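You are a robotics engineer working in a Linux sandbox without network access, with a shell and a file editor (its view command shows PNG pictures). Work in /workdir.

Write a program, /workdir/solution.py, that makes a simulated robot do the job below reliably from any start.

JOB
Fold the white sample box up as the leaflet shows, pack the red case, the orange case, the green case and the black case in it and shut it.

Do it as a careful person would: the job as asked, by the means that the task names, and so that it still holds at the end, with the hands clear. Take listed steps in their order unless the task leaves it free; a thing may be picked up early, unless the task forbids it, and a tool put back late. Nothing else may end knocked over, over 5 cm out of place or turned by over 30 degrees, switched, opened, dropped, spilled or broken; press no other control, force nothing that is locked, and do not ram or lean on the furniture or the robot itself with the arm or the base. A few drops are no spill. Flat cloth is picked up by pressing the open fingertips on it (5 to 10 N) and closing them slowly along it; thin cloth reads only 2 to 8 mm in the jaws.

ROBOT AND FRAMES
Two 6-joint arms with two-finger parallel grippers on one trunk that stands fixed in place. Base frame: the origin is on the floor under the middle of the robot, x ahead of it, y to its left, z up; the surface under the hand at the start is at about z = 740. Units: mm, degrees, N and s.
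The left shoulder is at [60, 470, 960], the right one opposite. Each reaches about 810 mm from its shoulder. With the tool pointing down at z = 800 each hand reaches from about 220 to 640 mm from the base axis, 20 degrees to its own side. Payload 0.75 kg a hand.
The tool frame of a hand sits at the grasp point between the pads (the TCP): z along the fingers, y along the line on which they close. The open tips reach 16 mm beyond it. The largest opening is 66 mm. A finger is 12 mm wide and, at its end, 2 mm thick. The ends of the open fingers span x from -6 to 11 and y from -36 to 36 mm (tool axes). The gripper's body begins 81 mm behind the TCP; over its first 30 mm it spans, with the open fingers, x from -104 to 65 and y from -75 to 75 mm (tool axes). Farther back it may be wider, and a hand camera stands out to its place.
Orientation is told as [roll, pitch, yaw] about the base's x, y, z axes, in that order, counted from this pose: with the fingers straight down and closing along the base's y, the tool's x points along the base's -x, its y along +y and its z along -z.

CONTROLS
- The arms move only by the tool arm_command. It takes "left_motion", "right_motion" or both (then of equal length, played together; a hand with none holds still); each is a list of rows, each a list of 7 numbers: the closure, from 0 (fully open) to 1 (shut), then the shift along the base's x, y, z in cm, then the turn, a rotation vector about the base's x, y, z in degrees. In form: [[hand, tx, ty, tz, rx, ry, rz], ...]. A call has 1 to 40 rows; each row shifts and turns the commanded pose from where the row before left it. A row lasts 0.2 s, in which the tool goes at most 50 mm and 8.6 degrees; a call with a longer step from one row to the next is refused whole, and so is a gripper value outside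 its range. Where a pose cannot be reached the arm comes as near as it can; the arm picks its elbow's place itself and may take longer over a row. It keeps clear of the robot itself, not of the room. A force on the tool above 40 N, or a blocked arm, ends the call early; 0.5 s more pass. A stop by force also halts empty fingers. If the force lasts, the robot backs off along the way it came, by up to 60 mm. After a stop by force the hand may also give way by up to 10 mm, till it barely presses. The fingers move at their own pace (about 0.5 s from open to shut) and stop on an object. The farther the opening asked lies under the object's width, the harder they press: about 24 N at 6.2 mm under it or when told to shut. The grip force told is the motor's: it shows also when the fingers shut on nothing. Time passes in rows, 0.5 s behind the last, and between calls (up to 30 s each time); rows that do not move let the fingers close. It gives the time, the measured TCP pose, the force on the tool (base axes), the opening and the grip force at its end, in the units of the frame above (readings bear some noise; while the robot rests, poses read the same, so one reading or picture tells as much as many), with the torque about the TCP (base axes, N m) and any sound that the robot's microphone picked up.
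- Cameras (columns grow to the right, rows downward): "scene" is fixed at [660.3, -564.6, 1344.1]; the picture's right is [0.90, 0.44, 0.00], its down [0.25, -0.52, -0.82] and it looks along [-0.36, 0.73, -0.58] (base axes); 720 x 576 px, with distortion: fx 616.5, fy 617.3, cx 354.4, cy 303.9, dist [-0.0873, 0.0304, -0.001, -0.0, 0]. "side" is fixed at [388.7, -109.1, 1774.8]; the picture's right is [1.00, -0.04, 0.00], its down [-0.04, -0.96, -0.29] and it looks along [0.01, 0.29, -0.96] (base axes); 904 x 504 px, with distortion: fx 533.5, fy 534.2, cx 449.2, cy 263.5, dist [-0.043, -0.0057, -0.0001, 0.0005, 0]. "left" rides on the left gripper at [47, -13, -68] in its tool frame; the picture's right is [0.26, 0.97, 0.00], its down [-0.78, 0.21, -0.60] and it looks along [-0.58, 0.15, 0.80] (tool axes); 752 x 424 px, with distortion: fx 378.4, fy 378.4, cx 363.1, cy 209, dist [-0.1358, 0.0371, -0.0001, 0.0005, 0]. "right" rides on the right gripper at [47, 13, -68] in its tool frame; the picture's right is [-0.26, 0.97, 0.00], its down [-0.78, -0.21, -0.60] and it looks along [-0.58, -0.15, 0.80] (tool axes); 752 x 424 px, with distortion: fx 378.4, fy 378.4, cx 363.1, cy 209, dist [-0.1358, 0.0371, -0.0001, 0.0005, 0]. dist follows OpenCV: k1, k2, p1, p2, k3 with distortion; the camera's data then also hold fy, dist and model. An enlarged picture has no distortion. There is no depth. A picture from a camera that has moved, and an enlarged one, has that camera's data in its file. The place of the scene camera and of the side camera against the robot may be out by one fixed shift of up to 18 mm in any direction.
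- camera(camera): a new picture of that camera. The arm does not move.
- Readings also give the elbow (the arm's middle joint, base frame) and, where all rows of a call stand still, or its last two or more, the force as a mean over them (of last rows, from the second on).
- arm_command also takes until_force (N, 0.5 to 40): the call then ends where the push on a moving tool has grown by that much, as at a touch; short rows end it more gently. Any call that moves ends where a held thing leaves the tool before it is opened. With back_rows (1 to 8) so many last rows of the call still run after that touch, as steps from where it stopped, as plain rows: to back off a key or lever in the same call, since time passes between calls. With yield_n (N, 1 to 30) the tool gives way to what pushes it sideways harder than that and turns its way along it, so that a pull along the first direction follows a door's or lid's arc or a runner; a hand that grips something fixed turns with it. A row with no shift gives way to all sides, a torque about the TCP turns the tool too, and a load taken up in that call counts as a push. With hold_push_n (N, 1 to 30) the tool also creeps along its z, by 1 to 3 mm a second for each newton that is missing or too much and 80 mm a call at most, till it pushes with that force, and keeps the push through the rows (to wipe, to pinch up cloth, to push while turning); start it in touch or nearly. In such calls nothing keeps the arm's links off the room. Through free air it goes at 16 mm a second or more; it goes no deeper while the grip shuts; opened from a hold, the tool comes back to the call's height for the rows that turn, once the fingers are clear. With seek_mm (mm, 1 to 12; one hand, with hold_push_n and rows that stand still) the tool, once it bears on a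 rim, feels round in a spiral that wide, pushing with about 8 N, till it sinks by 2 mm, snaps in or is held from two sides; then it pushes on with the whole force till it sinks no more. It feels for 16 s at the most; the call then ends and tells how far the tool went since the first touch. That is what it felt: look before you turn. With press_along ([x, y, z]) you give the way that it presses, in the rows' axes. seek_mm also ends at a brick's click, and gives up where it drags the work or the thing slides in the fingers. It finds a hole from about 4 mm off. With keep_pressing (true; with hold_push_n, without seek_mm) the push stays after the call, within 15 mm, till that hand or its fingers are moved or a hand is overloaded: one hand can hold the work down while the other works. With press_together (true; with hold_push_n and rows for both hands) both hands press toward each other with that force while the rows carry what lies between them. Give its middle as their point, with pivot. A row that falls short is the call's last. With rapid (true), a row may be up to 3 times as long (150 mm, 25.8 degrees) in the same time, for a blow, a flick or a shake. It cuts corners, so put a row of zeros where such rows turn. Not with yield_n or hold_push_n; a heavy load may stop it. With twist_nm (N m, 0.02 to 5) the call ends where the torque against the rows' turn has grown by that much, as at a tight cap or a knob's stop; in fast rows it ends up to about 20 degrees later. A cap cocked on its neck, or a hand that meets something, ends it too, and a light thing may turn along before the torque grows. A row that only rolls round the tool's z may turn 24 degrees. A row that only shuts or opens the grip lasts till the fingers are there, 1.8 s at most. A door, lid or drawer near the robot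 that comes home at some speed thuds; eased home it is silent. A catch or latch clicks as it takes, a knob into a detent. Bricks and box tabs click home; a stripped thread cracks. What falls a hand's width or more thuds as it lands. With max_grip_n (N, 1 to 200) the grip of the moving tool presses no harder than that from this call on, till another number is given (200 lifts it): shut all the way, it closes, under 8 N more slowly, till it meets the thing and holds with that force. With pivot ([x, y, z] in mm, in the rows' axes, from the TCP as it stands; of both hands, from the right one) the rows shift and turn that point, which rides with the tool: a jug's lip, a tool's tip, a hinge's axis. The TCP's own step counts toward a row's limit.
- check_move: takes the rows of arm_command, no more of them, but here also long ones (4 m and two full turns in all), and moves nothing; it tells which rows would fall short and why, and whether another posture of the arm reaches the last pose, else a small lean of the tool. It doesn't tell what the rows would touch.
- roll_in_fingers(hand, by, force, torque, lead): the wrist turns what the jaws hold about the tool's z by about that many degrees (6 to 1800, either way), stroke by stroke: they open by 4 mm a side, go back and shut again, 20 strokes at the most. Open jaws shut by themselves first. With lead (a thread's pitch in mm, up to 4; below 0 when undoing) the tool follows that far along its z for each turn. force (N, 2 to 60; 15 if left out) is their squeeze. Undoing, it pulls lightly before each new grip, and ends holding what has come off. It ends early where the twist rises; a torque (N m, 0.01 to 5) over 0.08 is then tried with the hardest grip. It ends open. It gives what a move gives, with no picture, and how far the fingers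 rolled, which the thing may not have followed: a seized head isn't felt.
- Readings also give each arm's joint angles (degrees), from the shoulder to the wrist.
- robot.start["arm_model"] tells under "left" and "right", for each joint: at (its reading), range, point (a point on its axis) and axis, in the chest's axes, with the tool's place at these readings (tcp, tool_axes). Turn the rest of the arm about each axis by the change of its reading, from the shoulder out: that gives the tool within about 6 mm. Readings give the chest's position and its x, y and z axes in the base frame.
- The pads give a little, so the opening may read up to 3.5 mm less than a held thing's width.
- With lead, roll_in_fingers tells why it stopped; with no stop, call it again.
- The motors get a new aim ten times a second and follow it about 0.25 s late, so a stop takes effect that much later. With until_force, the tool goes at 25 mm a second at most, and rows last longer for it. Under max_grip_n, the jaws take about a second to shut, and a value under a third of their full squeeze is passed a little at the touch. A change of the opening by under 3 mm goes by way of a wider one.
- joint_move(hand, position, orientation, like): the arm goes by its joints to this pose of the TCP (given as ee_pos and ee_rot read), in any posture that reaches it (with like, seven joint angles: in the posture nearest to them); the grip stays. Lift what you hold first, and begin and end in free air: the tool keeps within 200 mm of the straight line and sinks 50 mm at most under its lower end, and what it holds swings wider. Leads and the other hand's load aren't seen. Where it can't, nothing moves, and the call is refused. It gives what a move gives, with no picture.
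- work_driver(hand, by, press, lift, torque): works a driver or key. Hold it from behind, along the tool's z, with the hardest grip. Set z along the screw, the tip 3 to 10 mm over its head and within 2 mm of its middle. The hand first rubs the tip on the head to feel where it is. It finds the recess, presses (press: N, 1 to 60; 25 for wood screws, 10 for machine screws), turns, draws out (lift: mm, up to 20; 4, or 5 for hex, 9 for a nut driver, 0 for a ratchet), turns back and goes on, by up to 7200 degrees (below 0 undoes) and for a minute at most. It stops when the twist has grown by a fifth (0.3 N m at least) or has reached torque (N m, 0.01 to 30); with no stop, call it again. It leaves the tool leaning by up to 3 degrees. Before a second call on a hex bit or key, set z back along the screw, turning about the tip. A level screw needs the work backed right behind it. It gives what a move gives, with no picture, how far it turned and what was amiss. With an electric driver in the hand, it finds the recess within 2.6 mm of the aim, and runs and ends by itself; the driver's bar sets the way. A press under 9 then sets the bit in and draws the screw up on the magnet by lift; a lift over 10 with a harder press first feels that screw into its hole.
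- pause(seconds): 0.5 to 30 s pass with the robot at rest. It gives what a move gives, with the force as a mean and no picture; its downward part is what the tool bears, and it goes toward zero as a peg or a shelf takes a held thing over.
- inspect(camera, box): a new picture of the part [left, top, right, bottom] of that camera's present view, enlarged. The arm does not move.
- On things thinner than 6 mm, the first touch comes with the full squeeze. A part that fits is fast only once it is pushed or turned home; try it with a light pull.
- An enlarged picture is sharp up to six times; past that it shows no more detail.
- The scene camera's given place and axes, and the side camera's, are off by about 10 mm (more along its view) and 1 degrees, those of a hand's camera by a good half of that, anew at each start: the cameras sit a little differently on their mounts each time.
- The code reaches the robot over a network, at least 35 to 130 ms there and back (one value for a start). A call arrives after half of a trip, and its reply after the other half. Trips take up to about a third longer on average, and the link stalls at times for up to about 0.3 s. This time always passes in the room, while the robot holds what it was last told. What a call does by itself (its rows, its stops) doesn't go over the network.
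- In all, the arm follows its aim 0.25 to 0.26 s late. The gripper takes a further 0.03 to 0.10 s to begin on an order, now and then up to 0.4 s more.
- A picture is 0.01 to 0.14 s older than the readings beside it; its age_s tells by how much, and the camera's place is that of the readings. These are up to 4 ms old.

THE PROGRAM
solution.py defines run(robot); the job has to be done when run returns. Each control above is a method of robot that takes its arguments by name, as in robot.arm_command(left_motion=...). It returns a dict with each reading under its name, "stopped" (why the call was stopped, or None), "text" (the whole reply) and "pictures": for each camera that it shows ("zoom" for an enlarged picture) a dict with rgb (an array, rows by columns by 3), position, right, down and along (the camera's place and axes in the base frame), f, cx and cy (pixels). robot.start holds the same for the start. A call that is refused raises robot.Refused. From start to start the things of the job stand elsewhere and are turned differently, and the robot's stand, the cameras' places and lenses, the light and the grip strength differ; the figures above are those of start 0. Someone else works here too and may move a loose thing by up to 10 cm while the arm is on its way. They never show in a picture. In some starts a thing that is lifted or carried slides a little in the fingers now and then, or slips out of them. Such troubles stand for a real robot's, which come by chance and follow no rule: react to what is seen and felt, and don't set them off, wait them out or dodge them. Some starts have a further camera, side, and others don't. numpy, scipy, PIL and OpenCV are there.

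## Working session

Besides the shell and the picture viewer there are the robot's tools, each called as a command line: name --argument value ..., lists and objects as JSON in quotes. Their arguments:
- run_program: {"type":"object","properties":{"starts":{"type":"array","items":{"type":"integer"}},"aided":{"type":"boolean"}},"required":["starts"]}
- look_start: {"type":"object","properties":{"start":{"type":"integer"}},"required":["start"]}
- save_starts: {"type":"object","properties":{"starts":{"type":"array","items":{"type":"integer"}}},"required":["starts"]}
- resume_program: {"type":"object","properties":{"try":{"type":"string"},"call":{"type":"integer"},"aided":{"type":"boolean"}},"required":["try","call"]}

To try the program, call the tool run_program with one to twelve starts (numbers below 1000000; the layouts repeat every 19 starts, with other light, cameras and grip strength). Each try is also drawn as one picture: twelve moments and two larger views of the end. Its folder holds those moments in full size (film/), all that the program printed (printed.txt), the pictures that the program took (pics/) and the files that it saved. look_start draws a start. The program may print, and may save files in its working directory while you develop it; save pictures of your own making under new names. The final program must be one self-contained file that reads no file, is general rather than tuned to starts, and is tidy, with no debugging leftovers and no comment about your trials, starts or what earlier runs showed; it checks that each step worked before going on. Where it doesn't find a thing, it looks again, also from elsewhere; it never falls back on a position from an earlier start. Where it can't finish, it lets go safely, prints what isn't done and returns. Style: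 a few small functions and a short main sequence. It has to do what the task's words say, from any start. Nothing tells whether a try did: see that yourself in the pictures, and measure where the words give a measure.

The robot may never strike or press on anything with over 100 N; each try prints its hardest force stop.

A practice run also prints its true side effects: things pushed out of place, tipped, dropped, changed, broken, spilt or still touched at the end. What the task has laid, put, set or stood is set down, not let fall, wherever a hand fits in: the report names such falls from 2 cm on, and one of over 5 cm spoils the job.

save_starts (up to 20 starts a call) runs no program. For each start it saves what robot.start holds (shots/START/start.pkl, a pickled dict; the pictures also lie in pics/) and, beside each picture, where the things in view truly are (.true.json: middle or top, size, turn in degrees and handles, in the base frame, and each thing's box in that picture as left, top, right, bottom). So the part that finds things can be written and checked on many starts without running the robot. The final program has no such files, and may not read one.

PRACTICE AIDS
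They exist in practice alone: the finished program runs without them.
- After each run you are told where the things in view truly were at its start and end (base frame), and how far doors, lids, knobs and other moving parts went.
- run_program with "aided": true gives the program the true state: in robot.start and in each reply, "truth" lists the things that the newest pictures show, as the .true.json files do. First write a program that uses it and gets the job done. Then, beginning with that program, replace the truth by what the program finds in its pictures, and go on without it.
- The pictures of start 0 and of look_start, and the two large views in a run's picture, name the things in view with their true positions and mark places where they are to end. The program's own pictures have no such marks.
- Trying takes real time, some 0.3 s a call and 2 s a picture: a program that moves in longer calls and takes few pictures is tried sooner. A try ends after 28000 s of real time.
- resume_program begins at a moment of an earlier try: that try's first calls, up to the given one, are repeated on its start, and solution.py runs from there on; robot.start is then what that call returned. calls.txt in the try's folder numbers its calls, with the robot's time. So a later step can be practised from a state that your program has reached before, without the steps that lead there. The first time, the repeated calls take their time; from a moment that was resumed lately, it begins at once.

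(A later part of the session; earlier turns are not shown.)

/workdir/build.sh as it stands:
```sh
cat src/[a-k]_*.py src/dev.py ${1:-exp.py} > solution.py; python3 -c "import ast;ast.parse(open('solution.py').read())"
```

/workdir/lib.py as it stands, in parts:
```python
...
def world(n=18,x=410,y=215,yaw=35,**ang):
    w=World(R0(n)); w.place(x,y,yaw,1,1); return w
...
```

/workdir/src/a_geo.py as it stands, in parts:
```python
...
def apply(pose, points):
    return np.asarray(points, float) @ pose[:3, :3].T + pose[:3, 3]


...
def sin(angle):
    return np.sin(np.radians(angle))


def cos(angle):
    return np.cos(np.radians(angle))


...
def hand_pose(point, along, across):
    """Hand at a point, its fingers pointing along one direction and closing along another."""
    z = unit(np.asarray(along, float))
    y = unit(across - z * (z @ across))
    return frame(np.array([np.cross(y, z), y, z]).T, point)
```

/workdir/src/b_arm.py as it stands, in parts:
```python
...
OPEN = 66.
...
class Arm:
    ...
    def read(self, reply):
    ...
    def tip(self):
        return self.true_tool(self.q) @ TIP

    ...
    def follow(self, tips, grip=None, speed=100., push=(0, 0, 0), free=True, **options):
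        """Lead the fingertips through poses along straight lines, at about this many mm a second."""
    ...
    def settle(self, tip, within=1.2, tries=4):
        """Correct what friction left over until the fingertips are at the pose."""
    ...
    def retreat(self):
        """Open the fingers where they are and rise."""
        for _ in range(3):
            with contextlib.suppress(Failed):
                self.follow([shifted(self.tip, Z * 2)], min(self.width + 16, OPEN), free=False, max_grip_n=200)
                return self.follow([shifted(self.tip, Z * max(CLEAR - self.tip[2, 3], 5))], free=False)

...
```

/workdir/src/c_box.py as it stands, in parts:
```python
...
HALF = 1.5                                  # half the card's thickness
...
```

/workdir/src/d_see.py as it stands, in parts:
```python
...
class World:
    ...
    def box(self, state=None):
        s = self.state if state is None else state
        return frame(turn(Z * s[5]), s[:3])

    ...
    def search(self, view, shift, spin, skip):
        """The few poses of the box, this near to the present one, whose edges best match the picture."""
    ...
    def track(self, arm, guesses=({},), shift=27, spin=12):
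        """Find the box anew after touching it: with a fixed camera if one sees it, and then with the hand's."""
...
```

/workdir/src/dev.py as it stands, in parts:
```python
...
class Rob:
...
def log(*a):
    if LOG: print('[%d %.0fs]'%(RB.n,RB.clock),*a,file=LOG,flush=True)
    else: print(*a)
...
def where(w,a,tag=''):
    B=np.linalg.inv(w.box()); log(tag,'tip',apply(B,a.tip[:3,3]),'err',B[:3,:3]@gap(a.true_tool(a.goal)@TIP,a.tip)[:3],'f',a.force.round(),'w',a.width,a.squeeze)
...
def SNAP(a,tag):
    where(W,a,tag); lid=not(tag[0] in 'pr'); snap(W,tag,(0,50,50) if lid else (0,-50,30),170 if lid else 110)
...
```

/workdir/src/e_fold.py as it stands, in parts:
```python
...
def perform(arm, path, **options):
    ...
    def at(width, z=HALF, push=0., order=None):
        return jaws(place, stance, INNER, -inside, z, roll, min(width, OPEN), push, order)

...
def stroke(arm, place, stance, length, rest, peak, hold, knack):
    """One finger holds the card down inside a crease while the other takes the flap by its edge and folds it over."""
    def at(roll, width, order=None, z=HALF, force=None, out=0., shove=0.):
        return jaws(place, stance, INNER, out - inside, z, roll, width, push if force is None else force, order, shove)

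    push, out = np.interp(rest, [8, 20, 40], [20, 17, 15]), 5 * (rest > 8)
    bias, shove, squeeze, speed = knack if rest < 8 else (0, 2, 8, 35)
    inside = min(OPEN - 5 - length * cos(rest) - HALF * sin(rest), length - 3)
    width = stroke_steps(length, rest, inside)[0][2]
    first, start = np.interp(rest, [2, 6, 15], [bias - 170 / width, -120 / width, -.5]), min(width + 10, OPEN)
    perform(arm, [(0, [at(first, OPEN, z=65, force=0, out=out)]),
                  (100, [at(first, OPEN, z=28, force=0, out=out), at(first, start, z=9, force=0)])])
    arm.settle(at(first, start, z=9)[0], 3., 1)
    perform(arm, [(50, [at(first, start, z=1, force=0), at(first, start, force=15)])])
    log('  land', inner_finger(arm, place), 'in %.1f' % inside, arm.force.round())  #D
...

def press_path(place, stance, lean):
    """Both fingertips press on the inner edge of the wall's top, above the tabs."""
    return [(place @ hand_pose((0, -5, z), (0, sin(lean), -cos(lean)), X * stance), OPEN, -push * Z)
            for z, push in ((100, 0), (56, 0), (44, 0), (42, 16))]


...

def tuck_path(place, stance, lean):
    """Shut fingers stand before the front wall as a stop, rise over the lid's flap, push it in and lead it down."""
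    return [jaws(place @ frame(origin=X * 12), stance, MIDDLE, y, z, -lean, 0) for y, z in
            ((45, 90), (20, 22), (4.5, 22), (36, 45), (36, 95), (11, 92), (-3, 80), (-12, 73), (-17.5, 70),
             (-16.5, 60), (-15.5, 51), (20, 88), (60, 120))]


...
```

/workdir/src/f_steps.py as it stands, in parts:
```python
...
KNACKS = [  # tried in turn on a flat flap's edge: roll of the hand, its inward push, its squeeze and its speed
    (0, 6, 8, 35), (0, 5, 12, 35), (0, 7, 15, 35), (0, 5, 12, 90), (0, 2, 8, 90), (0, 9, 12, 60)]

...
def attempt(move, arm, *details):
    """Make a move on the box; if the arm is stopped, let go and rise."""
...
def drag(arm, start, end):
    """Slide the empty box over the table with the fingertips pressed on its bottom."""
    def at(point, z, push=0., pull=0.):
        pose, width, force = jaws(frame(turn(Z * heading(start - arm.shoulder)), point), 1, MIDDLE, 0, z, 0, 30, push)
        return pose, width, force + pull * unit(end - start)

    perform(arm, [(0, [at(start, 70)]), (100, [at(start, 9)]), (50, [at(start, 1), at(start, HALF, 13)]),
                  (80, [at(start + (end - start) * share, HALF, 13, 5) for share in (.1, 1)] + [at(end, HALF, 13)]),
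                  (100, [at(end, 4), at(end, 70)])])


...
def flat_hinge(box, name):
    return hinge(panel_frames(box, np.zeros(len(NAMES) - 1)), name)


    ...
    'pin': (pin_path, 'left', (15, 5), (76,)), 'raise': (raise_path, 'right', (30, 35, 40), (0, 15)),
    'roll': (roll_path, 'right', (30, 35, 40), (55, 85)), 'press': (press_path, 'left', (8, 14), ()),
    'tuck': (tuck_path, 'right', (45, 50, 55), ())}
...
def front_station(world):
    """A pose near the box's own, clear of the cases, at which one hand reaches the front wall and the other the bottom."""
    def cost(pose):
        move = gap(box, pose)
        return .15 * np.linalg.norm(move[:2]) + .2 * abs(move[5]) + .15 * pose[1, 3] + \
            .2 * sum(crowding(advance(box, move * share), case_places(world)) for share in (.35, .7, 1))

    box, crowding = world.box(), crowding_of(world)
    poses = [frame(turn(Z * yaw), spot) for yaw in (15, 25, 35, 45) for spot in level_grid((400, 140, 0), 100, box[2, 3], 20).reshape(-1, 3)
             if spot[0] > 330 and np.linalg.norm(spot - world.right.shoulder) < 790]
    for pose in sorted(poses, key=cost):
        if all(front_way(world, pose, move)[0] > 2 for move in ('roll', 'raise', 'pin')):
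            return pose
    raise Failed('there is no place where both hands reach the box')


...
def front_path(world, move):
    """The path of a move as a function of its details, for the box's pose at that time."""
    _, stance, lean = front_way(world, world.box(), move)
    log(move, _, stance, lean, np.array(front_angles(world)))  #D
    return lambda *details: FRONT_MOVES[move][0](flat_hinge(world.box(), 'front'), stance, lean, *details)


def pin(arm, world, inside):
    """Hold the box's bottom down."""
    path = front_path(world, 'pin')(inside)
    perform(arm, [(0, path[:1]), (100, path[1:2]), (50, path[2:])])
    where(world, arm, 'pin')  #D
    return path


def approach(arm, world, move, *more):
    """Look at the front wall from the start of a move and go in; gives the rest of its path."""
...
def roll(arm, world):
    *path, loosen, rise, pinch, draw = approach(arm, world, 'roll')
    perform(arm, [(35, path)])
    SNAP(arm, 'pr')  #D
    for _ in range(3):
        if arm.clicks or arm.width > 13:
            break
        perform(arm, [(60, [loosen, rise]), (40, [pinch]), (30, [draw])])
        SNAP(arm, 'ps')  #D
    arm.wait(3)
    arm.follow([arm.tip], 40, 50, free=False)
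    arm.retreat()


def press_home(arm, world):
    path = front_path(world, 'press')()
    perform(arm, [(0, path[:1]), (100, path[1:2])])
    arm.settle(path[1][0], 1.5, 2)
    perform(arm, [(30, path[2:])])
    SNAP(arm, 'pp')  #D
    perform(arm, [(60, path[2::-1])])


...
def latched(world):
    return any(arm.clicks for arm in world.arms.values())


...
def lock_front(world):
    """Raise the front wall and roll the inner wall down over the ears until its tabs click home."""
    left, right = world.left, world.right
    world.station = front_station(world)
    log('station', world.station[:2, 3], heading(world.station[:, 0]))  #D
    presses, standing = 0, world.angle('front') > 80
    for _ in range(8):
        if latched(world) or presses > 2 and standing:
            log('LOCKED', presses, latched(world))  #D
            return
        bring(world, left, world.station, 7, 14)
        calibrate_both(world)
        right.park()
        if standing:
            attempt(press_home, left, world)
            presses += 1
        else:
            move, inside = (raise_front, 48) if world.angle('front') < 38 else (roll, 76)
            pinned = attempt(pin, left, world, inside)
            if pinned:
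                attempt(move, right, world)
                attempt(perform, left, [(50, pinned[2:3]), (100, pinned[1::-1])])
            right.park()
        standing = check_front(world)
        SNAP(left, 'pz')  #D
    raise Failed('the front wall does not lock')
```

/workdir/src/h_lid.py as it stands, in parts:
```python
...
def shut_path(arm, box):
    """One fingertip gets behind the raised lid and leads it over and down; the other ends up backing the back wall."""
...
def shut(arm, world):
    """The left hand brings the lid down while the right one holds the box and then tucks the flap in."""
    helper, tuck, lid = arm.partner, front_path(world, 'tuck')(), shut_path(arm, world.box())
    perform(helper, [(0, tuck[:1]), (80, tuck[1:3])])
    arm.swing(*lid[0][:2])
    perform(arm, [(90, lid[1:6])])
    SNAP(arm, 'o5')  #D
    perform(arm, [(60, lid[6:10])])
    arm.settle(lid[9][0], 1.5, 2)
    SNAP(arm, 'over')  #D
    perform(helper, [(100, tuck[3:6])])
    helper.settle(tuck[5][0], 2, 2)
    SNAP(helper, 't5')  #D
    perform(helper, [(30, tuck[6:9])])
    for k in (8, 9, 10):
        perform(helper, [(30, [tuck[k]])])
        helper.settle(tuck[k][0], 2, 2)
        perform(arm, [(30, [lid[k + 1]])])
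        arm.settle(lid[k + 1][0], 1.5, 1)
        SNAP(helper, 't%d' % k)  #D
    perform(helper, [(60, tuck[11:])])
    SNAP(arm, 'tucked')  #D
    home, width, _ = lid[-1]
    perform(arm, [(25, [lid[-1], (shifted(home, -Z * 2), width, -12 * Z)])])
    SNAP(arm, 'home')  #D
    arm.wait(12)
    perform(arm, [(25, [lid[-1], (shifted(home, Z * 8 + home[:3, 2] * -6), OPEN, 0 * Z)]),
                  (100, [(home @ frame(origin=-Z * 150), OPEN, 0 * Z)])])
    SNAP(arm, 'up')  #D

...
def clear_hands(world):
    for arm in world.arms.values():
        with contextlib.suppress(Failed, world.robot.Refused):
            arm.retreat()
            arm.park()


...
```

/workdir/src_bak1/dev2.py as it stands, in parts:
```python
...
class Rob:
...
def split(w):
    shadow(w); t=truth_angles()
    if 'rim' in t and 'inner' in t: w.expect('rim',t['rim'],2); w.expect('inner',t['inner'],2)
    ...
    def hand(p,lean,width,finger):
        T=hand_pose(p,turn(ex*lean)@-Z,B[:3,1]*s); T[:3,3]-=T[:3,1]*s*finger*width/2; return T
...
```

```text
truly, at the start (base frame, mm): white sample box middle [433.0, 68.0, 741.0], turned -3.0 degrees; case middle [297.0, -229.0, 748.0], turned 19.0 degrees; white sample box inside top [433.0, 70.0, 743.0], turned -3.0 degrees; case middle [434.0, -369.0, 748.0], turned 130.0 degrees; case middle [514.0, -236.0, 748.0], turned 159.0 degrees; case middle [422.0, -259.0, 748.0], turned -27.0 degrees; white sample box left front ear middle [321.0, -20.0, 741.0], turned to -0.0 degrees (shut 90.0, open 0.0); white sample box left side middle [325.0, 73.0, 741.0], turned to 0.0 degrees (shut 90.0, open 0.0); white sample box front wall middle [429.0, -23.0, 741.0], turned to -0.0 degrees (shut 90.0, open 0.0); white sample box wall top middle [428.0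, -48.0, 741.0], turned to -0.0 degrees (shut 90.0, open 0.0); white sample box left back ear middle [330.0, 163.0, 741.0], turned to 0.0 degrees (shut 90.0, open 0.0); white sample box inner wall middle [427.0, -72.0, 741.0], turned to 0.0 degrees (shut 90.0, open 0.0); white sample box back wall middle [438.0, 159.0, 741.0], turned to -0.0 degrees (shut 90.0, open 0.0); white sample box left lid wing middle [344.0, 251.0, 741.0], turned to 0.0 degrees (shut 90.0, open 0.0); white sample box right front ear middle [537.0, -30.0, 741.0], turned to -0.0 degrees (shut 90.0, open 0.0); white sample box right side middle [541.0, 63.0, 741.0], turned to 0.0 degrees (shut 90.0, open 0.0)
truly, at the end (base frame, mm): white sample box middle [441.0, 69.0, 742.0], turned -2.0 degrees; case middle [297.0, -229.0, 748.0], turned 19.0 degrees; white sample box inside top [441.0, 71.0, 743.0], turned -2.0 degrees; case middle [434.0, -369.0, 748.0], turned 130.0 degrees; case middle [514.0, -236.0, 748.0], turned 159.0 degrees; case middle [422.0, -259.0, 748.0], turned -27.0 degrees; white sample box right lid wing middle [543.0, 245.0, 747.0], turned to 20.1 degrees (shut 90.0, open 0.0); white sample box right back ear middle [551.0, 156.0, 742.0], turned to 0.0 degrees (shut 90.0, open 0.0); white sample box lid middle [446.0, 245.0, 742.0], turned to 0.0 degrees (shut 90.0, open 0.0); white sample box lid flap middle [448.0, 324.0, 751.0], turned to 32.1 degrees (shut 90.0, open 0.0); white sample box back wall middle [444.0, 160.0, 742.0], turned to -0.0 degrees (shut 90.0, open 0.0); white sample box right side middle [549.0, 66.0, 742.0], turned to 0.1 degrees (shut 90.0, open 0.0); white sample box left lid wing middle [349.0, 251.0, 746.0], turned to 17.6 degrees (shut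 90.0, open 0.0); box leaflet middle [751.0, 99.0, 873.0], turned -101.0 degrees; white sample box left back ear middle [337.0, 162.0, 749.0], turned to 0.2 degrees (shut 90.0, open 0.0); white sample box left side middle [334.0, 72.0, 749.0], turned to 19.7 degrees (shut 90.0, open 0.0)
truly, parts that move: white sample box left front ear turns from 90 (shut) to 0 (open) degrees: -0 at the start, -0 to -0 on the way, 0 at the end; white sample box left side turns from 90 (shut) to 0 (open) degrees: 0 at the start, 0 to 19.7 on the way, 19.7 at the end; white sample box front wall turns from 90 (shut) to 0 (open) degrees: -0 at the start, -0 to 0.4 on the way, 0.4 at the end; white sample box wall top turns from 90 (shut) to 0 (open) degrees: -0 at the start, -0 to -0 on the way, -0 at the end; white sample box left back ear turns from 90 (shut) to 0 (open) degrees: 0 at the start, 0 to 0.2 on the way, 0.2 at the end; white sample box inner wall turns from 90 (shut) to 0 (open) degrees: 0 at the start, 0 to 0 on the way, -0 at the end; white sample box back wall turns from 90 (shut) to 0 (open) degrees: -0 at the start, -0.2 to 0.1 on the way, -0 at the end; white sample box left lid wing turns from 90 (shut) to 0 (open) degrees: 0 at the start, 0 to 17.6 on the way, 17.6 at the end

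start 14: the program ran to its end; ended at 168 s after 105 calls; force stops 0; side effects: none; picture: runs/072_start14/film.png
truly, at the start (base frame, mm): white sample box middle [424.0, 57.0, 741.0], turned -22.0 degrees; case middle [312.0, -294.0, 748.0], turned 151.0 degrees; white sample box inside top [425.0, 59.0, 743.0], turned -22.0 degrees; case middle [517.0, -259.0, 748.0], turned -178.0 degrees; case middle [389.0, -299.0, 748.0], turned -1.0 degrees; case middle [302.0, -213.0, 748.0], turned 146.0 degrees; white sample box left front ear middle [289.0, 12.0, 741.0], turned to -0.0 degrees (shut 90.0, open 0.0); white sample box left side middle [324.0, 98.0, 741.0], turned to 0.0 degrees (shut 90.0, open 0.0); white sample box front wall middle [390.0, -27.0, 741.0], turned to -0.0 degrees (shut 90.0, open 0.0); white sample box wall top middle [380.0, -50.0, 741.0], turned to -0.0 degrees (shut 90.0, open 0.0); white sample box inner wall middle [371.0, -73.0, 741.0], turned to 0.0 degrees (shut 90.0, open 0.0); white sample box left back ear middle [359.0, 181.0, 741.0], turned to 0.0 degrees (shut 90.0, open 0.0); white sample box back wall middle [459.0, 141.0, 741.0], turned to -0.0 degrees (shut 90.0, open 0.0); white sample box right front ear middle [489.0, -70.0, 741.0], turned to -0.0 degrees (shut 90.0, open 0.0); white sample box right side middle [524.0, 16.0, 741.0], turned to 0.0 degrees (shut 90.0, open 0.0); white sample box left lid wing middle [401.0, 260.0, 741.0], turned to 0.0 degrees (shut 90.0, open 0.0)
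truly, at the end (base frame, mm): white sample box middle [429.0, 71.0, 742.0], turned -19.0 degrees; case middle [312.0, -294.0, 748.0], turned 151.0 degrees; white sample box inside top [430.0, 73.0, 743.0], turned -19.0 degrees; case middle [517.0, -259.0, 748.0], turned -178.0 degrees; case middle [389.0, -299.0, 748.0], turned -1.0 degrees; case middle [302.0, -213.0, 748.0], turned 146.0 degrees; white sample box right lid wing middle [579.0, 209.0, 749.0], turned to 29.0 degrees (shut 90.0, open 0.0); white sample box right back ear middle [561.0, 121.0, 742.0], turned to 0.3 degrees (shut 90.0, open 0.0); white sample box lid middle [487.0, 238.0, 741.0], turned to 0.0 degrees (shut 90.0, open 0.0); white sample box lid flap middle [513.0, 313.0, 749.0], turned to 25.7 degrees (shut 90.0, open 0.0); white sample box back wall middle [459.0, 157.0, 742.0], turned to -0.1 degrees (shut 90.0, open 0.0); box leaflet middle [757.0, 62.0, 873.0], turned -96.0 degrees; white sample box right side middle [532.0, 36.0, 742.0], turned to 0.5 degrees (shut 90.0, open 0.0); white sample box left lid wing middle [395.0, 272.0, 742.0], turned to 0.6 degrees (shut 90.0, open 0.0); white sample box left back ear middle [357.0, 191.0, 744.0], turned to 0.3 degrees (shut 90.0, open 0.0); white sample box right front ear middle [501.0, -52.0, 742.0], turned to 0.3 degrees (shut 90.0, open 0.0)
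truly, parts that move: white sample box left front ear turns from 90 (shut) to 0 (open) degrees: -0 at the start, -0 to 0.2 on the way, 0.2 at the end; white sample box left side turns from 90 (shut) to 0 (open) degrees: 0 at the start, 0 to 7.5 on the way, 7.5 at the end; white sample box front wall turns from 90 (shut) to 0 (open) degrees: -0 at the start, -0 to 0.6 on the way, 0.6 at the end; white sample box wall top turns from 90 (shut) to 0 (open) degrees: -0 at the start, -0 to -0 on the way, 0 at the end; white sample box inner wall turns from 90 (shut) to 0 (open) degrees: 0 at the start, 0 to 0 on the way, 0 at the end; white sample box left back ear turns from 90 (shut) to 0 (open) degrees: 0 at the start, 0 to 0.3 on the way, 0.3 at the end; white sample box back wall turns from 90 (shut) to 0 (open) degrees: -0 at the start, -0.2 to 0.1 on the way, -0.1 at the end; white sample box right front ear turns from 90 (shut) to 0 (open) degrees: -0 at the start, -0 to 0.3 on the way, 0.3 at the end

start 33: the program ran to its end; ended at 143 s after 93 calls; force stops 0; side effects: none; picture: runs/072_start33/film.png
truly, at the start (base frame, mm): white sample box middle [424.0, 57.0, 741.0], turned -22.0 degrees; case middle [312.0, -294.0, 748.0], turned 151.0 degrees; white sample box inside top [425.0, 59.0, 743.0], turned -22.0 degrees; case middle [517.0, -259.0, 748.0], turned -178.0 degrees; case middle [389.0, -299.0, 748.0], turned -1.0 degrees; case middle [302.0, -213.0, 748.0], turned 146.0 degrees; white sample box left front ear middle [289.0, 12.0, 741.0], turned to -0.0 degrees (shut 90.0, open 0.0); white sample box left side middle [324.0, 98.0, 741.0], turned to 0.0 degrees (shut 90.0, open 0.0); white sample box front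 wall middle [390.0, -27.0, 741.0], turned to -0.0 degrees (shut 90.0, open 0.0); white sample box wall top middle [380.0, -50.0, 741.0], turned to -0.0 degrees (shut 90.0, open 0.0); white sample box inner wall middle [371.0, -73.0, 741.0], turned to 0.0 degrees (shut 90.0, open 0.0); white sample box left back ear middle [359.0, 181.0, 741.0], turned to 0.0 degrees (shut 90.0, open 0.0); white sample box back wall middle [459.0, 141.0, 741.0], turned to -0.0 degrees (shut 90.0, open 0.0); white sample box right front ear middle [489.0, -70.0, 741.0], turned to -0.0 degrees (shut 90.0, open 0.0); white sample box right side middle [524.0, 16.0, 741.0], turned to 0.0 degrees (shut 90.0, open 0.0); white sample box left lid wing middle [401.0, 260.0, 741.0], turned to 0.0 degrees (shut 90.0, open 0.0)
truly, at the end (base frame, mm): white sample box middle [435.0, 55.0, 742.0], turned -21.0 degrees; case middle [312.0, -294.0, 748.0], turned 151.0 degrees; white sample box inside top [436.0, 56.0, 743.0], turned -21.0 degrees; case middle [517.0, -259.0, 748.0], turned -178.0 degrees; case middle [389.0, -299.0, 748.0], turned -1.0 degrees; case middle [302.0, -213.0, 748.0], turned 146.0 degrees; white sample box left side middle [336.0, 93.0, 749.0], turned to 21.4 degrees (shut 90.0, open 0.0); white sample box left front ear middle [302.0, 7.0, 750.0], turned to 0.5 degrees (shut 90.0, open 0.0); white sample box left back ear middle [369.0, 177.0, 749.0], turned to 0.3 degrees (shut 90.0, open 0.0); white sample box front wall middle [402.0, -30.0, 742.0], turned to 0.3 degrees (shut 90.0, open 0.0); white sample box wall top middle [393.0, -53.0, 742.0], turned to 0.0 degrees (shut 90.0, open 0.0); white sample box inner wall middle [384.0, -76.0, 742.0], turned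 to -0.0 degrees (shut 90.0, open 0.0); white sample box back wall middle [468.0, 139.0, 742.0], turned to 0.0 degrees (shut 90.0, open 0.0); white sample box right side middle [536.0, 15.0, 742.0], turned to 0.1 degrees (shut 90.0, open 0.0); white sample box left lid wing middle [409.0, 257.0, 745.0], turned to 12.4 degrees (shut 90.0, open 0.0); white sample box right front ear middle [502.0, -71.0, 742.0], turned to 0.3 degrees (shut 90.0, open 0.0)
truly, parts that move: white sample box left front ear turns from 90 (shut) to 0 (open) degrees: -0 at the start, -0 to 0.5 on the way, 0.5 at the end; white sample box left side turns from 90 (shut) to 0 (open) degrees: 0 at the start, 0 to 21.4 on the way, 21.4 at the end; white sample box front wall turns from 90 (shut) to 0 (open) degrees: -0 at the start, -0 to 0.3 on the way, 0.3 at the end; white sample box wall top turns from 90 (shut) to 0 (open) degrees: -0 at the start, -0 to -0 on the way, 0 at the end; white sample box inner wall turns from 90 (shut) to 0 (open) degrees: 0 at the start, 0 to 0 on the way, -0 at the end; white sample box left back ear turns from 90 (shut) to 0 (open) degrees: 0 at the start, 0 to 0.3 on the way, 0.3 at the end; white sample box back wall turns from 90 (shut) to 0 (open) degrees: -0 at the start, -0.2 to 0.1 on the way, 0 at the end; white sample box right front ear turns from 90 (shut) to 0 (open) degrees: -0 at the start, -0 to 0.3 on the way, 0.3 at the end

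start 52: the program ran to its end; ended at 167 s after 119 calls; force stops 0; side effects: none; picture: runs/072_start52/film.png
truly, at the start (base frame, mm): white sample box middle [424.0, 57.0, 741.0], turned -22.0 degrees; case middle [312.0, -294.0, 748.0], turned 151.0 degrees; white sample box inside top [425.0, 59.0, 743.0], turned -22.0 degrees; case middle [517.0, -259.0, 748.0], turned -178.0 degrees; case middle [389.0, -299.0, 748.0], turned -1.0 degrees; case middle [302.0, -213.0, 748.0], turned 146.0 degrees; white sample box left front ear middle [289.0, 12.0, 741.0], turned to -0.0 degrees (shut 90.0, open 0.0); white sample box left side middle [324.0, 98.0, 741.0], turned to 0.0 degrees (shut 90.0, open 0.0); white sample box front wall middle [390.0, -27.0, 741.0], turned to -0.0 degrees (shut 90.0, open 0.0); white sample box wall top middle [380.0, -50.0, 741.0], turned to -0.0 degrees (shut 90.0, open 0.0); white sample box inner wall middle [371.0, -73.0, 741.0], turned to 0.0 degrees (shut 90.0, open 0.0); white sample box left back ear middle [359.0, 181.0, 741.0], turned to 0.0 degrees (shut 90.0, open 0.0); white sample box right front ear middle [489.0, -70.0, 741.0], turned to -0.0 degrees (shut 90.0, open 0.0); white sample box back wall middle [459.0, 141.0, 741.0], turned to -0.0 degrees (shut 90.0, open 0.0); white sample box right side middle [524.0, 16.0, 741.0], turned to 0.0 degrees (shut 90.0, open 0.0); tape dispenser middle [810.0, -380.0, 776.0], turned -75.0 degrees
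truly, at the end (base frame, mm): white sample box middle [434.0, 39.0, 741.0], turned -22.0 degrees; case middle [312.0, -294.0, 748.0], turned 151.0 degrees; white sample box inside top [435.0, 41.0, 743.0], turned -22.0 degrees; case middle [517.0, -259.0, 748.0], turned -178.0 degrees; case middle [389.0, -299.0, 748.0], turned -1.0 degrees; case middle [302.0, -213.0, 748.0], turned 146.0 degrees; white sample box left side middle [334.0, 80.0, 742.0], turned to 0.4 degrees (shut 90.0, open 0.0); white sample box left front ear middle [299.0, -7.0, 742.0], turned to 0.2 degrees (shut 90.0, open 0.0); white sample box front wall middle [400.0, -45.0, 741.0], turned to -0.0 degrees (shut 90.0, open 0.0); white sample box left back ear middle [367.0, 163.0, 742.0], turned to 0.4 degrees (shut 90.0, open 0.0); white sample box wall top middle [391.0, -68.0, 742.0], turned to 0.0 degrees (shut 90.0, open 0.0); white sample box back wall middle [468.0, 124.0, 742.0], turned to 0.0 degrees (shut 90.0, open 0.0); white sample box inner wall middle [382.0, -91.0, 742.0], turned to 0.0 degrees (shut 90.0, open 0.0); white sample box left lid wing middle [412.0, 241.0, 751.0], turned to 35.2 degrees (shut 90.0, open 0.0); white sample box right side middle [534.0, -1.0, 742.0], turned to 0.4 degrees (shut 90.0, open 0.0); white sample box right front ear middle [500.0, -87.0, 742.0], turned to 0.1 degrees (shut 90.0, open 0.0)
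truly, parts that move: white sample box left front ear turns from 90 (shut) to 0 (open) degrees: -0 at the start, -0 to 0.2 on the way, 0.2 at the end; white sample box left side turns from 90 (shut) to 0 (open) degrees: 0 at the start, 0 to 0.5 on the way, 0.4 at the end; white sample box front wall turns from 90 (shut) to 0 (open) degrees: -0 at the start, -0 to 0.1 on the way, -0 at the end; white sample box wall top turns from 90 (shut) to 0 (open) degrees: -0 at the start, -0 to -0 on the way, 0 at the end; white sample box inner wall turns from 90 (shut) to 0 (open) degrees: 0 at the start, 0 to 0 on the way, 0 at the end; white sample box left back ear turns from 90 (shut) to 0 (open) degrees: 0 at the start, 0 to 0.4 on the way, 0.4 at the end; white sample box right front ear turns from 90 (shut) to 0 (open) degrees: -0 at the start, -0 to 0.1 on the way, 0.1 at the end; white sample box back wall turns from 90 (shut) to 0 (open) degrees: -0 at the start, -0.8 to 0.1 on the way, 0 at the end
```

```bash
cd /workdir; cat > st4.py <<'E'
import sys,glob,re,collections
R=collections.defaultdict(list)
for f in sorted(glob.glob('runs/%s_*/log.txt'%sys.argv[1])):
    L=open(f).read().split('\n'); cur={}
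    for l in L:
        for k in('land','closed','held','part','FAIL'):
            if re.search(r'\] +'+k,l): cur[k]=l.split(k,1)[1]
        if 'RES' in l:
            m=re.search(r'RES (\S+) (\(.*\)) (\S+) -> (\S+)',l)
            R[m[1],m[2]].append((f[14:17].strip('/l'),m[4],dict(cur))); cur={}
for k in sorted(R):
    print(k,' '.join('%s%s'%(r[1],'!'*('FAIL' in r[2])) for r in R[k]))
if len(sys.argv)>2:
  for k in sorted(R):
    if k[0]==sys.argv[2]:
      for r in R[k]: print(k[1],r[0],r[1],'|'.join(re.sub(' +',' ',v) for v in r[2].values())[:170])
E
python3 st4.py 072 side-; grep -c . /tmp/top.log; sed -n '60,90p' /tmp/top.log
```

```text
('flap', '(0, 2, 8, 90)') -0 1 0
('flap', '(0, 5, 12, 35)') 24 30 32
('flap', '(0, 5, 12, 90)') 30 26 32
('flap', '(0, 6, 8, 35)') 1 21 1
('flap', '(0, 7, 15, 35)') 17 32
('flap', '(0, 9, 12, 60)') 15 27 17
('side+', '(0, 2, 8, 90)') 0! -0! 0! 0! 0! 0! 0! 0! 0!
('side+', '(0, 5, 12, 35)') -0! 0! -0! 0! 0! 0! 0! 0!
('side+', '(0, 5, 12, 90)') 0! -0! 0! 0! -1! 0! 0! -0!
('side+', '(0, 6, 8, 35)') 0! -0! 0! 0! 0! 0! 0!
('side+', '(0, 7, 15, 35)') 0! -0! 0! -0! 0! 0! 0! -0!
('side+', '(0, 9, 12, 60)') 0! 0! 0! 0! 0! -1! 0! 0!
('side-', '(0, 2, 8, 90)') 0 1 1! 0! 0! 0!
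('side-', '(0, 5, 12, 35)') 1! -1! 0! 1!
('side-', '(0, 5, 12, 90)') -0! 1! 0! 0!
('side-', '(0, 6, 8, 35)') 25 1! -1! 1! 1! 0!
('side-', '(0, 7, 15, 35)') 7 -1! 21 0! 18 20
('side-', '(0, 9, 12, 60)') 21 21! 1! 1! 0!
('wing+', '(0, 2, 8, 90)') 2 1! 0!
('wing+', '(0, 5, 12, 35)') 33 30 1! 30
('wing+', '(0, 5, 12, 90)') 28 1! 24 22 1!
('wing+', '(0, 6, 8, 35)') 4 13 0!
('wing+', '(0, 7, 15, 35)') 18 1!
('wing+', '(0, 9, 12, 60)') 21 1! 24
('wing-', '(0, 2, 8, 90)') -0 -1 -0 1
('wing-', '(0, 5, 12, 35)') 34 32
('wing-', '(0, 5, 12, 90)') -1 15 16 33!
('wing-', '(0, 6, 8, 35)') -1 2
('wing-', '(0, 7, 15, 35)') 12! 7 7
('wing-', '(0, 9, 12, 60)') -1 11 13 17 -1
(0, 2, 8, 90) 1 0  [ -1.2 -16. 1.3] in 18.2 [ 6. -8. 21.]| [ -1.2 -13.1 1.2] [-2. -4. 23.]| inside 19.2 w 62.5 sq 5| 57 [ 1.3 -16.7 2.6] w 46.1/56.1 sq 0
(0, 2, 8, 90) 13 1  [ 0.9 -20.5 2.2] in 18.2 [ 8. -11. 18.]| [ 1.7 -18. 1. ] [ 2. -5. 21.]| inside 18.1 w 61.4 sq 9| 56 [ 1.6 -17.5 2.5] w 46.1/55.5 sq 0
(0, 2, 8, 90) 25 1  [ 1.1 -15.4 1.2] in 18.2 [ 8. -10. 18.]| [ 1. -13.2 1.3] [-5. 2. 20.]| inside 18.5 w 61.8 sq 5| the left arm cannot reach that far
(0, 2, 8, 90) 39 0  [ 2.5 -17.3 0.7] in 18.2 [ 4. -7. 20.]| [ 2.8 -15.9 1.5] [-5. 5. 18.]| inside 15.8 w 59.1 sq 2| the left arm cannot reach that far
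(0, 2, 8, 90) 52 0  [ 1.2 -17.1 0.7] in 18.2 [-5. 7. 17.]| [ 2. -15.4 1.5] [-6. 7. 18.]| inside 16.5 w 59.8 sq 7| the left arm cannot reach that far
(0, 2, 8, 90) 6 0  [ 0.4 -17.2 1.3] in 18.2 [-4. 7. 16.]| [ 0.7 -13.7 1.1] [-8. 7. 17.]| inside 14.6 w 57.9 sq 5| the left arm cannot reach that far
(0, 5, 12, 35) 25 1  [ 0.4 -16.9 1.4] in 18.2 [ 2. -3. 18.]| [ 0.5 -11.7 1. ] [-12. 7. 20.]| inside 13.4 w 56.7 sq 11| the left arm cannot reach that far
(0, 5, 12, 35) 32 -1  [ 1.5 -18.9 2.2] in 18.2 [ 3. -5. 22.]| [ 1.5 -16.3 1.4] [-11. 7. 20.]| inside 17.7 w 61.0 sq 10| the left arm cannot reach that far
(0, 5, 12, 35) 39 0  [ 2. -16.7 0.6] in 18.2 [ 6. -8. 19.]| [ 2.4 -14.9 1.2] [-9. 2. 17.]| inside 14.8 w 58.1 sq 7| the left arm cannot reach that far
(0, 5, 12, 35) 44 1  [ 2.9 -21. 2.5] in 18.2 [ 3. -2. 19.]| [ 2.8 -16.9 0.9] [-4. -1. 20.]| inside 17.7 w 61.0 sq 10| the left arm cannot reach that far
(0, 5, 12, 90) 32 -0  [ 2.7 -19.5 2.2] in 18.2 [ 6. -8. 23.]| [ 2.3 -16.2 1.2] [-7. 3. 19.]| inside 18.1 w 61.4 sq 11| the left arm cannot reach that far
(0, 5, 12, 90) 39 1  [ 0.4 -17.3 0.7] in 18.2 [-1. 3. 16.]| [ 1. -14.5 1.4] [-11. 6. 18.]| inside 15.0 w 58.3 sq 10| the left arm cannot reach that far
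(0, 5, 12, 90) 52 0  [ 0.7 -15.1 -0.4] in 18.2 [ 2. -5. 18.]| [ 1. -14.5 1.5] [-12. 10. 22.]| inside 14.7 w 58.0 sq 9| the left arm cannot reach that far
(0, 5, 12, 90) 6 0  [ 1.6 -17.3 1.4] in 18.2 [ 1. -0. 20.]| [ 1.7 -14.3 1.2] [-10. 2. 18.]| inside 16.0 w 59.3 sq 12| the left arm cannot reach that far
(0, 6, 8, 35) 20 25  [ 1. -16.7 0.9] in 18.2 [ 3. -3. 17.]| [ 1. -15.1 1.3] [-8. -0. 21.]| inside 20.1 w 63.4 sq 6| 58 [ 2.7 -15.7 2.5] w 49.0/56.7 sq 6
(0, 6, 8, 35) 25 1  [ 1.7 -19.7 1.1] in 18.2 [ 1. -4. 16.]| [ 1.6 -17. 1.1] [-14. 8. 20.]| inside 18.5 w 61.8 sq 6| the left arm cannot reach that far
(0, 6, 8, 35) 32 -1  [ 0.8 -15.8 1.4] in 18.2 [-1. -2. 20.]| [ 0.7 -15.2 1.4] [-10. 2. 22.]| inside 20.2 w 63.5 sq 7| the left arm cannot reach that far
(0, 6, 8, 35) 44 1  [ -0.1 -18.7 2.3] in 18.2 [ 1. -1. 17.]| [ -0.4 -14. 1.1] [-10. 0. 18.]| inside 15.5 w 58.8 sq 6| the left arm cannot reach that far
(0, 6, 8, 35) 52 1  [ 2.6 -18.2 0.9] in 18.2 [ 4. -6. 19.]| [ 3. -16.7 1.4] [-10. 9. 20.]| inside 17.3 w 60.6 sq 9| the left arm cannot reach that far
(0, 6, 8, 35) 6 0  [ 2.1 -20.4 1.3] in 18.2 [ 8. -10. 19.]| [ 1.8 -15.2 1.2] [-10. 4. 20.]| inside 16.9 w 60.2 sq 6| the left arm cannot reach that far
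(0, 7, 15, 35) 14 7  [ -0. -17. 1.1] in 18.2 [ 5. -6. 18.]| [ 0.4 -13.1 1.1] [-8. 3. 19.]| inside 14.2 w 57.5 sq 13| 52 [ 3.6 -13.5 3. ] w 43.9/53.0 sq 0
(0, 7, 15, 35) 32 -1  [ -0.8 -17.6 2.3] in 18.2 [ 6. -6. 21.]| [ -0.7 -14. 1.3] [-4. -7. 19.]| inside 15.6 w 58.9 sq 15| the left arm cannot reach that far
(0, 7, 15, 35) 33 21  [ 0.7 -17. 0. ] in 18.2 [ 4. -3. 17.]| [ 0.8 -14.5 1.5] [-13. 10. 20.]| inside 14.8 w 58.1 sq 13| 53 [ 6. -18.7 8.4] w 45.0/53.4 sq 0
(0, 7, 15, 35) 39 0  [ 2.4 -18.6 0.4] in 18.2 [ 4. -8. 18.]| [ 2.9 -16.4 1.4] [-12. 5. 21.]| inside 15.8 w 59.1 sq 13| the left arm cannot reach that far
(0, 7, 15, 35) 44 18  [ -0.8 -16.4 2.3] in 18.2 [ 8. -12. 20.]| [ -0.8 -10.8 1.2] [-12. 1. 22.]| inside 13.1 w 56.4 sq 6| 51 [ 10.7 -19.8 2.8] w 43.3/52.3 sq 0
(0, 7, 15, 35) 51 20  [ 1.4 -16.8 1.5] in 18.2 [ 5. -6. 20.]| [ 1. -13.9 1.2] [-11. 2. 17.]| inside 15.2 w 58.5 sq 12| 53 [ 3.3 -12.7 2.9] w 43.5/53.7 sq 0
(0, 9, 12, 60) 1 21  [ -0.3 -15.4 1.4] in 18.2 [ 3. -1. 19.]| [ 0.6 -14.7 1.1] [-12. 3. 20.]| inside 14.1 w 57.4 sq 10| 52 [ 6.1 -14.4 2.8] w 44.9/52.9 sq 5
(0, 9, 12, 60) 13 21  [ 1. -17.8 1.9] in 18.2 [ 3. -2. 21.]| [ 1.2 -15.3 1.4] [ -8. -10. 25.]| inside 18.0 w 61.3 sq 8| the left arm was stopped in row 21 (left hand): the force on the tool p
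(0, 9, 12, 60) 25 1  [ 1.9 -18.6 1.1] in 18.2 [ 5. -7. 20.]| [ 1.4 -15.4 1.2] [-17. 10. 22.]| inside 16.5 w 59.8 sq 9| the left arm cannot reach that far
(0, 9, 12, 60) 52 1  [ -0.3 -16.8 1. ] in 18.2 [ 6. -7. 19.]| [ 0.2 -15.1 1.4] [-13. 8. 21.]| inside 16.0 w 59.3 sq 10| the left arm cannot reach that far
(0, 9, 12, 60) 6 0  [ 0.7 -16.5 1.1] in 18.2 [ 6. -9. 18.]| [ 0.8 -12.6 1.2] [-17. 5. 20.]| inside 14.3 w 57.6 sq 5| the left arm cannot reach that far
351
MiB Mem :   3987.3 total,   3422.1 free,    426.3 used,    396.9 buff/cache     
MiB Swap:      0.0 total,      0.0 free,      0.0 used.   3561.0 avail Mem 

  PID USER      PR  NI    VIRT    RES    SHR S  %CPU  %MEM     TIME+ COMMAND
16511 agent     20   0  363136  80516  43484 R  98.9   2.0   0:00.71 python3.13
    1 root      10 -10   71392  16576   9996 S   0.0   0.4   6:24.45 process_a+
    2 root      20   0       0      0      0 S   0.0   0.0   0:00.01 kthreadd
    3 root      20   0       0      0      0 S   0.0   0.0   0:00.00 pool_work+
    4 root       0 -20       0      0      0 I   0.0   0.0   0:00.00 kworker/R+
    5 root       0 -20       0      0      0 I   0.0   0.0   0:00.00 kworker/R+
    6 root       0 -20       0      0      0 I   0.0   0.0   0:00.00 kworker/R+
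top - 07:55:40 up 15:29,  0 users,  load average: 0.58, 0.23, 0.14
Tasks: 86 total, 1 running, 85 sleep, 0 d-sleep, 0 stopped, 0 zombie
%Cpu(s): 33.3 us,  4.8 sy,  0.0 ni, 61.9 id,  0.0 wa,  0.0 hi,  0.0 si,  0.0 st 
MiB Mem :   3987.3 total,   3117.6 free,    717.8 used,    409.9 buff/cache     
MiB Swap:      0.0 total,      0.0 free,      0.0 used.   3269.5 avail Mem 

  PID USER      PR  NI    VIRT    RES    SHR S  %CPU  %MEM     TIME+ COMMAND
16511 agent     20   0  447956 129668  57356 S  63.9   3.2   0:05.28 python3.13
    1 root      10 -10   74920  18936   9996 S   9.8   0.5   6:24.67 process_a+
    2 root      20   0       0      0      0 S   0.0   0.0   0:00.01 kthreadd
    3 root      20   0       0      0      0 S   0.0   0.0   0:00.00 pool_work+
    4 root       0 -20       0      0      0 I   0.0   0.0   0:00.00 kworker/R+
    5 root       0 -20       0      0      0 I   0.0   0.0   0:00.00 kworker/R+
    6 root       0 -20       0      0      0 I   0.0   0.0   0:00.00 kworker/R+
top - 07:56:00 up 15:29,  0 users,  load average: 1.09, 0.36, 0.19
Tasks: 104 total, 2 running, 102 sleep, 0 d-sleep, 0 stopped, 0 zombie
%Cpu(s): 37.5 us, 15.0 sy,  0.0 ni, 47.5 id,  0.0 wa,  0.0 hi,  0.0 si,  0.0 st 
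MiB Mem :   3987.3 total,   2771.5 free,   1049.6 used,    424.5 buff/cache     
MiB Swap:      0.0 total,      0.0 free,      0.0 used.   2937.7 avail Mem 
```

```bash
cd /workdir; grep -E "^%Cpu" /tmp/top.log | cut -c1-45 | awk 'NR%2'; grep -B4 "FAIL the left arm was" runs/072_*/log.txt | cut -c1-220
```

```text
%Cpu(s):  0.0 us,  0.0 sy,  0.0 ni,100.0 id, 
%Cpu(s):  0.0 us,  2.4 sy,  0.0 ni, 97.6 id, 
%Cpu(s): 46.3 us,  9.8 sy,  0.0 ni, 43.9 id, 
%Cpu(s): 37.5 us, 15.0 sy,  0.0 ni, 47.5 id, 
%Cpu(s):  2.3 us,  4.7 sy,  0.0 ni, 93.0 id, 
%Cpu(s): 50.0 us,  2.4 sy,  0.0 ni, 47.6 id, 
%Cpu(s): 97.8 us,  2.2 sy,  0.0 ni,  0.0 id, 
%Cpu(s): 54.8 us,  4.8 sy,  0.0 ni, 40.5 id, 
%Cpu(s): 84.4 us, 11.1 sy,  0.0 ni,  4.4 id, 
%Cpu(s):  4.8 us,  2.4 sy,  0.0 ni, 92.9 id, 
%Cpu(s):  2.5 us,  2.5 sy,  0.0 ni, 95.0 id, 
%Cpu(s):  2.5 us,  0.0 sy,  0.0 ni, 97.5 id, 
%Cpu(s):  2.5 us,  0.0 sy,  0.0 ni, 97.5 id, 
%Cpu(s):  2.4 us,  2.4 sy,  0.0 ni, 95.1 id, 
runs/072_start1/log.txt-[16 26s] look side 0.94 E(386 86 y-11)  | T(389 82 741 y-12 t0) 
runs/072_start1/log.txt-[16 26s] station [390. 220.] {'red': array([ 354.3, -313.5]), 'orange': array([ 491.2, -340.1]), 'green': array([ 565.8, -243.3]), 'black': array([ 300.3, -382.7])} [43.8 33.7 22.2] 606
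runs/072_start1/log.txt-[16 26s] bring [ 49.9 -26.1   0.    0.    0.    0. ]
runs/072_start1/log.txt-[20 34s]    !! stopped in row 4 (left hand): the force on the tool passed its limit at 40 N (the readings are from after the stop); the commanded pose is now the measured one
runs/072_start1/log.txt:[20 34s] FAIL the left arm was stopped in row 4 (left hand): the force on the tool passed its limit at 40 N (the readings are from after the stop); the commanded pose is now the measured one
--
runs/072_start13/log.txt-[48 87s]   land [  1.  -17.8   1.9] in 18.2 [ 3. -2. 21.]
runs/072_start13/log.txt-[49 88s]   closed [  1.2 -15.3   1.4] [ -8. -10.  25.]
runs/072_start13/log.txt-[49 88s]   held inside 18.0 w 61.3 sq 8
runs/072_start13/log.txt-[50 94s]    !! stopped in row 21 (left hand): the force on the tool passed its limit at 40 N (the readings are from after the stop); the commanded pose is now the measured one
runs/072_start13/log.txt:[50 94s] FAIL the left arm was stopped in row 21 (left hand): the force on the tool passed its limit at 40 N (the readings are from after the stop); the commanded pose is now the measured one
--
runs/072_start44/log.txt-[16 27s] look side 0.93 E(393 6 y-5)  | T(390 14 741 y-5 t0) 
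runs/072_start44/log.txt-[16 27s] station [390. 220.] {'red': array([ 429.6, -233.9]), 'orange': array([ 338.5, -219. ]), 'green': array([ 513.4, -289.8]), 'black': array([ 298.2, -307.3])} [46.3 32.2 21.3] 647
runs/072_start44/log.txt-[16 27s] bring [43.2 54.3  0.   0.   0.   0. ]
runs/072_start44/log.txt-[20 36s]    !! stopped in row 3 (left hand): the force on the tool passed its limit at 40 N (the readings are from after the stop); the commanded pose is now the measured one
runs/072_start44/log.txt:[20 36s] FAIL the left arm was stopped in row 3 (left hand): the force on the tool passed its limit at 40 N (the readings are from after the stop); the commanded pose is now the measured one
```

```bash
cd /workdir; python3 - <<'E'
import re
def sub(f,a,b,n=1):
    s=open('src/'+f).read(); assert s.count(a)>=1,(f,a); open('src/'+f,'w').write(s.replace(a,b,n))
sub('f_steps.py',"(0, 6, 8, 35), (0, 5, 12, 35), (0, 7, 15, 35), (0, 5, 12, 90), (0, 2, 8, 90), (0, 9, 12, 60)]","(0, 5, 12, 35), (0, 6, 13, 35), (-.7, 5, 12, 35), (0, 8, 12, 50), (.7, 5, 12, 35), (0, 7, 15, 35)]")
sub('e_fold.py',"knack if rest < 8 else (0, 2, 8, 35)","knack if rest < 8 else (0, 4, 10, 35) if rest < 20 else (0, 2, 8, 35)")
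sub('f_steps.py','''(50, [at(start, 1), at(start, HALF, 13)]),
                  (80, [at(start + (end - start) * share, HALF, 13, 5) for share in (.1, 1)] + [at(end, HALF, 13)]),''','''(50, [at(start, 1), at(start, HALF, 10)]),
                  (80, [at(start + (end - start) * share, HALF, 10, 4) for share in (.1, 1)] + [at(end, HALF, 10)]),''')
sub('e_fold.py','''def press_path(place, stance, lean):
    """Both fingertips press on the inner edge of the wall's top, above the tabs."""
    return [(place @ hand_pose((0, -5, z), (0, sin(lean), -cos(lean)), X * stance), OPEN, -push * Z)
            for z, push in ((100, 0), (56, 0), (44, 0), (42, 16))]
''','''def press_path(place, stance, lean, middle):
    """Shut fingers press on the wall's top above a tab, leaning away from the other hand."""
    return [(place @ hand_pose((-60, middle - 2, z), (.28, sin(lean), -cos(lean)), X * stance), 0, -push * Z)
            for z, push in ((100, 0), (56, 0), (44, 0), (42, 20))]
''')
sub('e_fold.py','def tuck_path(place, stance, lean):','def tuck_path(place, stance, lean, *_):')
sub('f_steps.py',"'press': (press_path, 'left', (8, 14), ()),","'press': (press_path, 'left', (8, 14, 0), (-3,)),")
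sub('f_steps.py',"for move in ('roll', 'raise', 'pin')","for move in ('roll', 'raise', 'pin', 'press')")
sub('f_steps.py','''    where(world, arm, 'pin')  #D
    return path
''','''    where(world, arm, 'pin')  #D
    return True
''')
sub('f_steps.py','''    SNAP(arm, 'pr')  #D
    for _ in range(3):
        if arm.clicks or arm.width > 13:
            break
''','''    SNAP(arm, 'pr')  #D
    if not latched(world) and arm.width < 13:
        arm.follow([arm.tip], 0, free=False, max_grip_n=8)
        arm.partner.retreat()
        attempt(press_home, arm.partner, world, apply(np.linalg.inv(flat_hinge(world.box(), 'front')), arm.tip[:3, 3])[1])
    for _ in range(2):
        if latched(world) or arm.width > 13:
            break
''')
sub('f_steps.py',"(40, [pinch]), (30, [draw])])","(40, [pinch]), (30, [draw])], max_grip_n=200)")
sub('f_steps.py','''def press_home(arm, world):
    path = front_path(world, 'press')()
''','''def press_home(arm, world, middle=-3):
    log('  middle %.1f' % middle)  #D
    path = front_path(world, 'press')(middle)
''')
sub('f_steps.py','''            pinned = attempt(pin, left, world, inside)
            if pinned:
                attempt(move, right, world)
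                attempt(perform, left, [(50, pinned[2:3]), (100, pinned[1::-1])])
''','''            if attempt(pin, left, world, inside):
                attempt(move, right, world)
                left.retreat()
''')
sub('h_lid.py','''    helper, tuck, lid = arm.partner, front_path(world, 'tuck')(), shut_path(arm, world.box())
    perform(helper, [(0, tuck[:1]), (80, tuck[1:3])])
''','''    helper = arm.partner
    tuck, lid = approach(helper, world, 'tuck'), shut_path(arm, world.box())
    perform(helper, [(80, tuck[:1])])
''')
sub('h_lid.py','''    perform(helper, [(100, tuck[3:6])])
    helper.settle(tuck[5][0], 2, 2)
    SNAP(helper, 't5')  #D
    perform(helper, [(30, tuck[6:9])])
    for k in (8, 9, 10):
        perform(helper, [(30, [tuck[k]])])
        helper.settle(tuck[k][0], 2, 2)
        perform(arm, [(30, [lid[k + 1]])])
        arm.settle(lid[k + 1][0], 1.5, 1)
        SNAP(helper, 't%d' % k)  #D
    perform(helper, [(60, tuck[11:])])
''','''    perform(helper, [(100, tuck[1:4])])
    helper.settle(tuck[3][0], 2, 2)
    SNAP(helper, 't5')  #D
    perform(helper, [(30, tuck[4:6])])
    for push, lower in zip(tuck[6:9], lid[9:12]):
        perform(helper, [(30, [push])])
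        helper.settle(push[0], 2, 2)
        perform(arm, [(30, [lower])])
        arm.settle(lower[0], 1.5, 1)
        SNAP(helper, 't')  #D
    perform(helper, [(60, tuck[9:])])
''')
E
cat > exp.py <<'E'
def achieve(world, step, *details):
    for count in range(1 if step is close_lid else 2):
        try:
            if count and world.station is not None:
                world.track(world.left, shift=60, spin=25)
            return step(world, *details)
        except (Failed, world.robot.Refused) as failure:
            log('STEP FAILED', failure)
            trouble = str(failure)
            clear_hands(world)
    return trouble
_ga=Rob.__getattr__
def _cap(s,k):
    if s.n>1080: raise KeyboardInterrupt
    return _ga(s,k)
Rob.__getattr__=_cap
_run=run
def run(robot):
    try: _run(robot)
    except KeyboardInterrupt: log('CAP')
E
sed -i 's/G\[.press_home.\]=lambda a,w:(ph(a,w),/G["press_home"]=lambda a,w,*m:(ph(a,w,*m),/' mock.py
sh build.sh; (G='ERR|FAIL|END|press|middle|LOCKED|tuck|station' python3 mock.py 0 > /tmp/m0 & G='ERR|FAIL|END|press|middle|LOCKED|tuck|station' python3 mock.py 15 >/tmp/m1; wait); cut -c1-200 /tmp/m0 /tmp/m1
```

```text
The box is folded, packed and shut.
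[22 36s] station [380. 240.] {'red': array([426. , -49.2]), 'orange': array([612.6,  80.3]), 'green': array([ 484.5, -156.5]), 'black': array([345. ,  24.2])} [43.1 33.5 23.2] 578
[195 435s] station [400. 180.] 35.0
[248 525s]   middle 2.8
[248 525s] press 4.0 -1 8 [52. 72.]
[261 545s] LOCKED 0 True
[478 885s] tuck 3.308441428473452 1 50 [ 89.4 268.4]
[495 917s] tucked tip [-11.4  43.7  42.6] err [ 0.6 -0.4  0.6] f [-1.  0.  0.] w 63.0 10.0
[509 950s] END
The box is folded, packed and shut.
[20 18s] station [380. 210.] {'red': array([ 224.4, -345.1]), 'orange': array([ 358.7, -301.1]), 'green': array([ 455., -424.]), 'black': array([ 344.5, -429.3])} [42.1 33.3 24.5] 573
[211 461s] station [380.  40.] 45.0
[271 560s]   middle -3.1
[271 560s] press 4.0 -1 8 [52. 72.]
[285 579s] LOCKED 0 True
[559 998s] tuck 3.308441428473452 1 50 [ 89.4 268.4]
[582 1035s] tucked tip [-11.4  43.7  42.5] err [ 0.6 -0.4  0.5] f [-1.  1. -2.] w 63.0 10.0
[597 1069s] END
```

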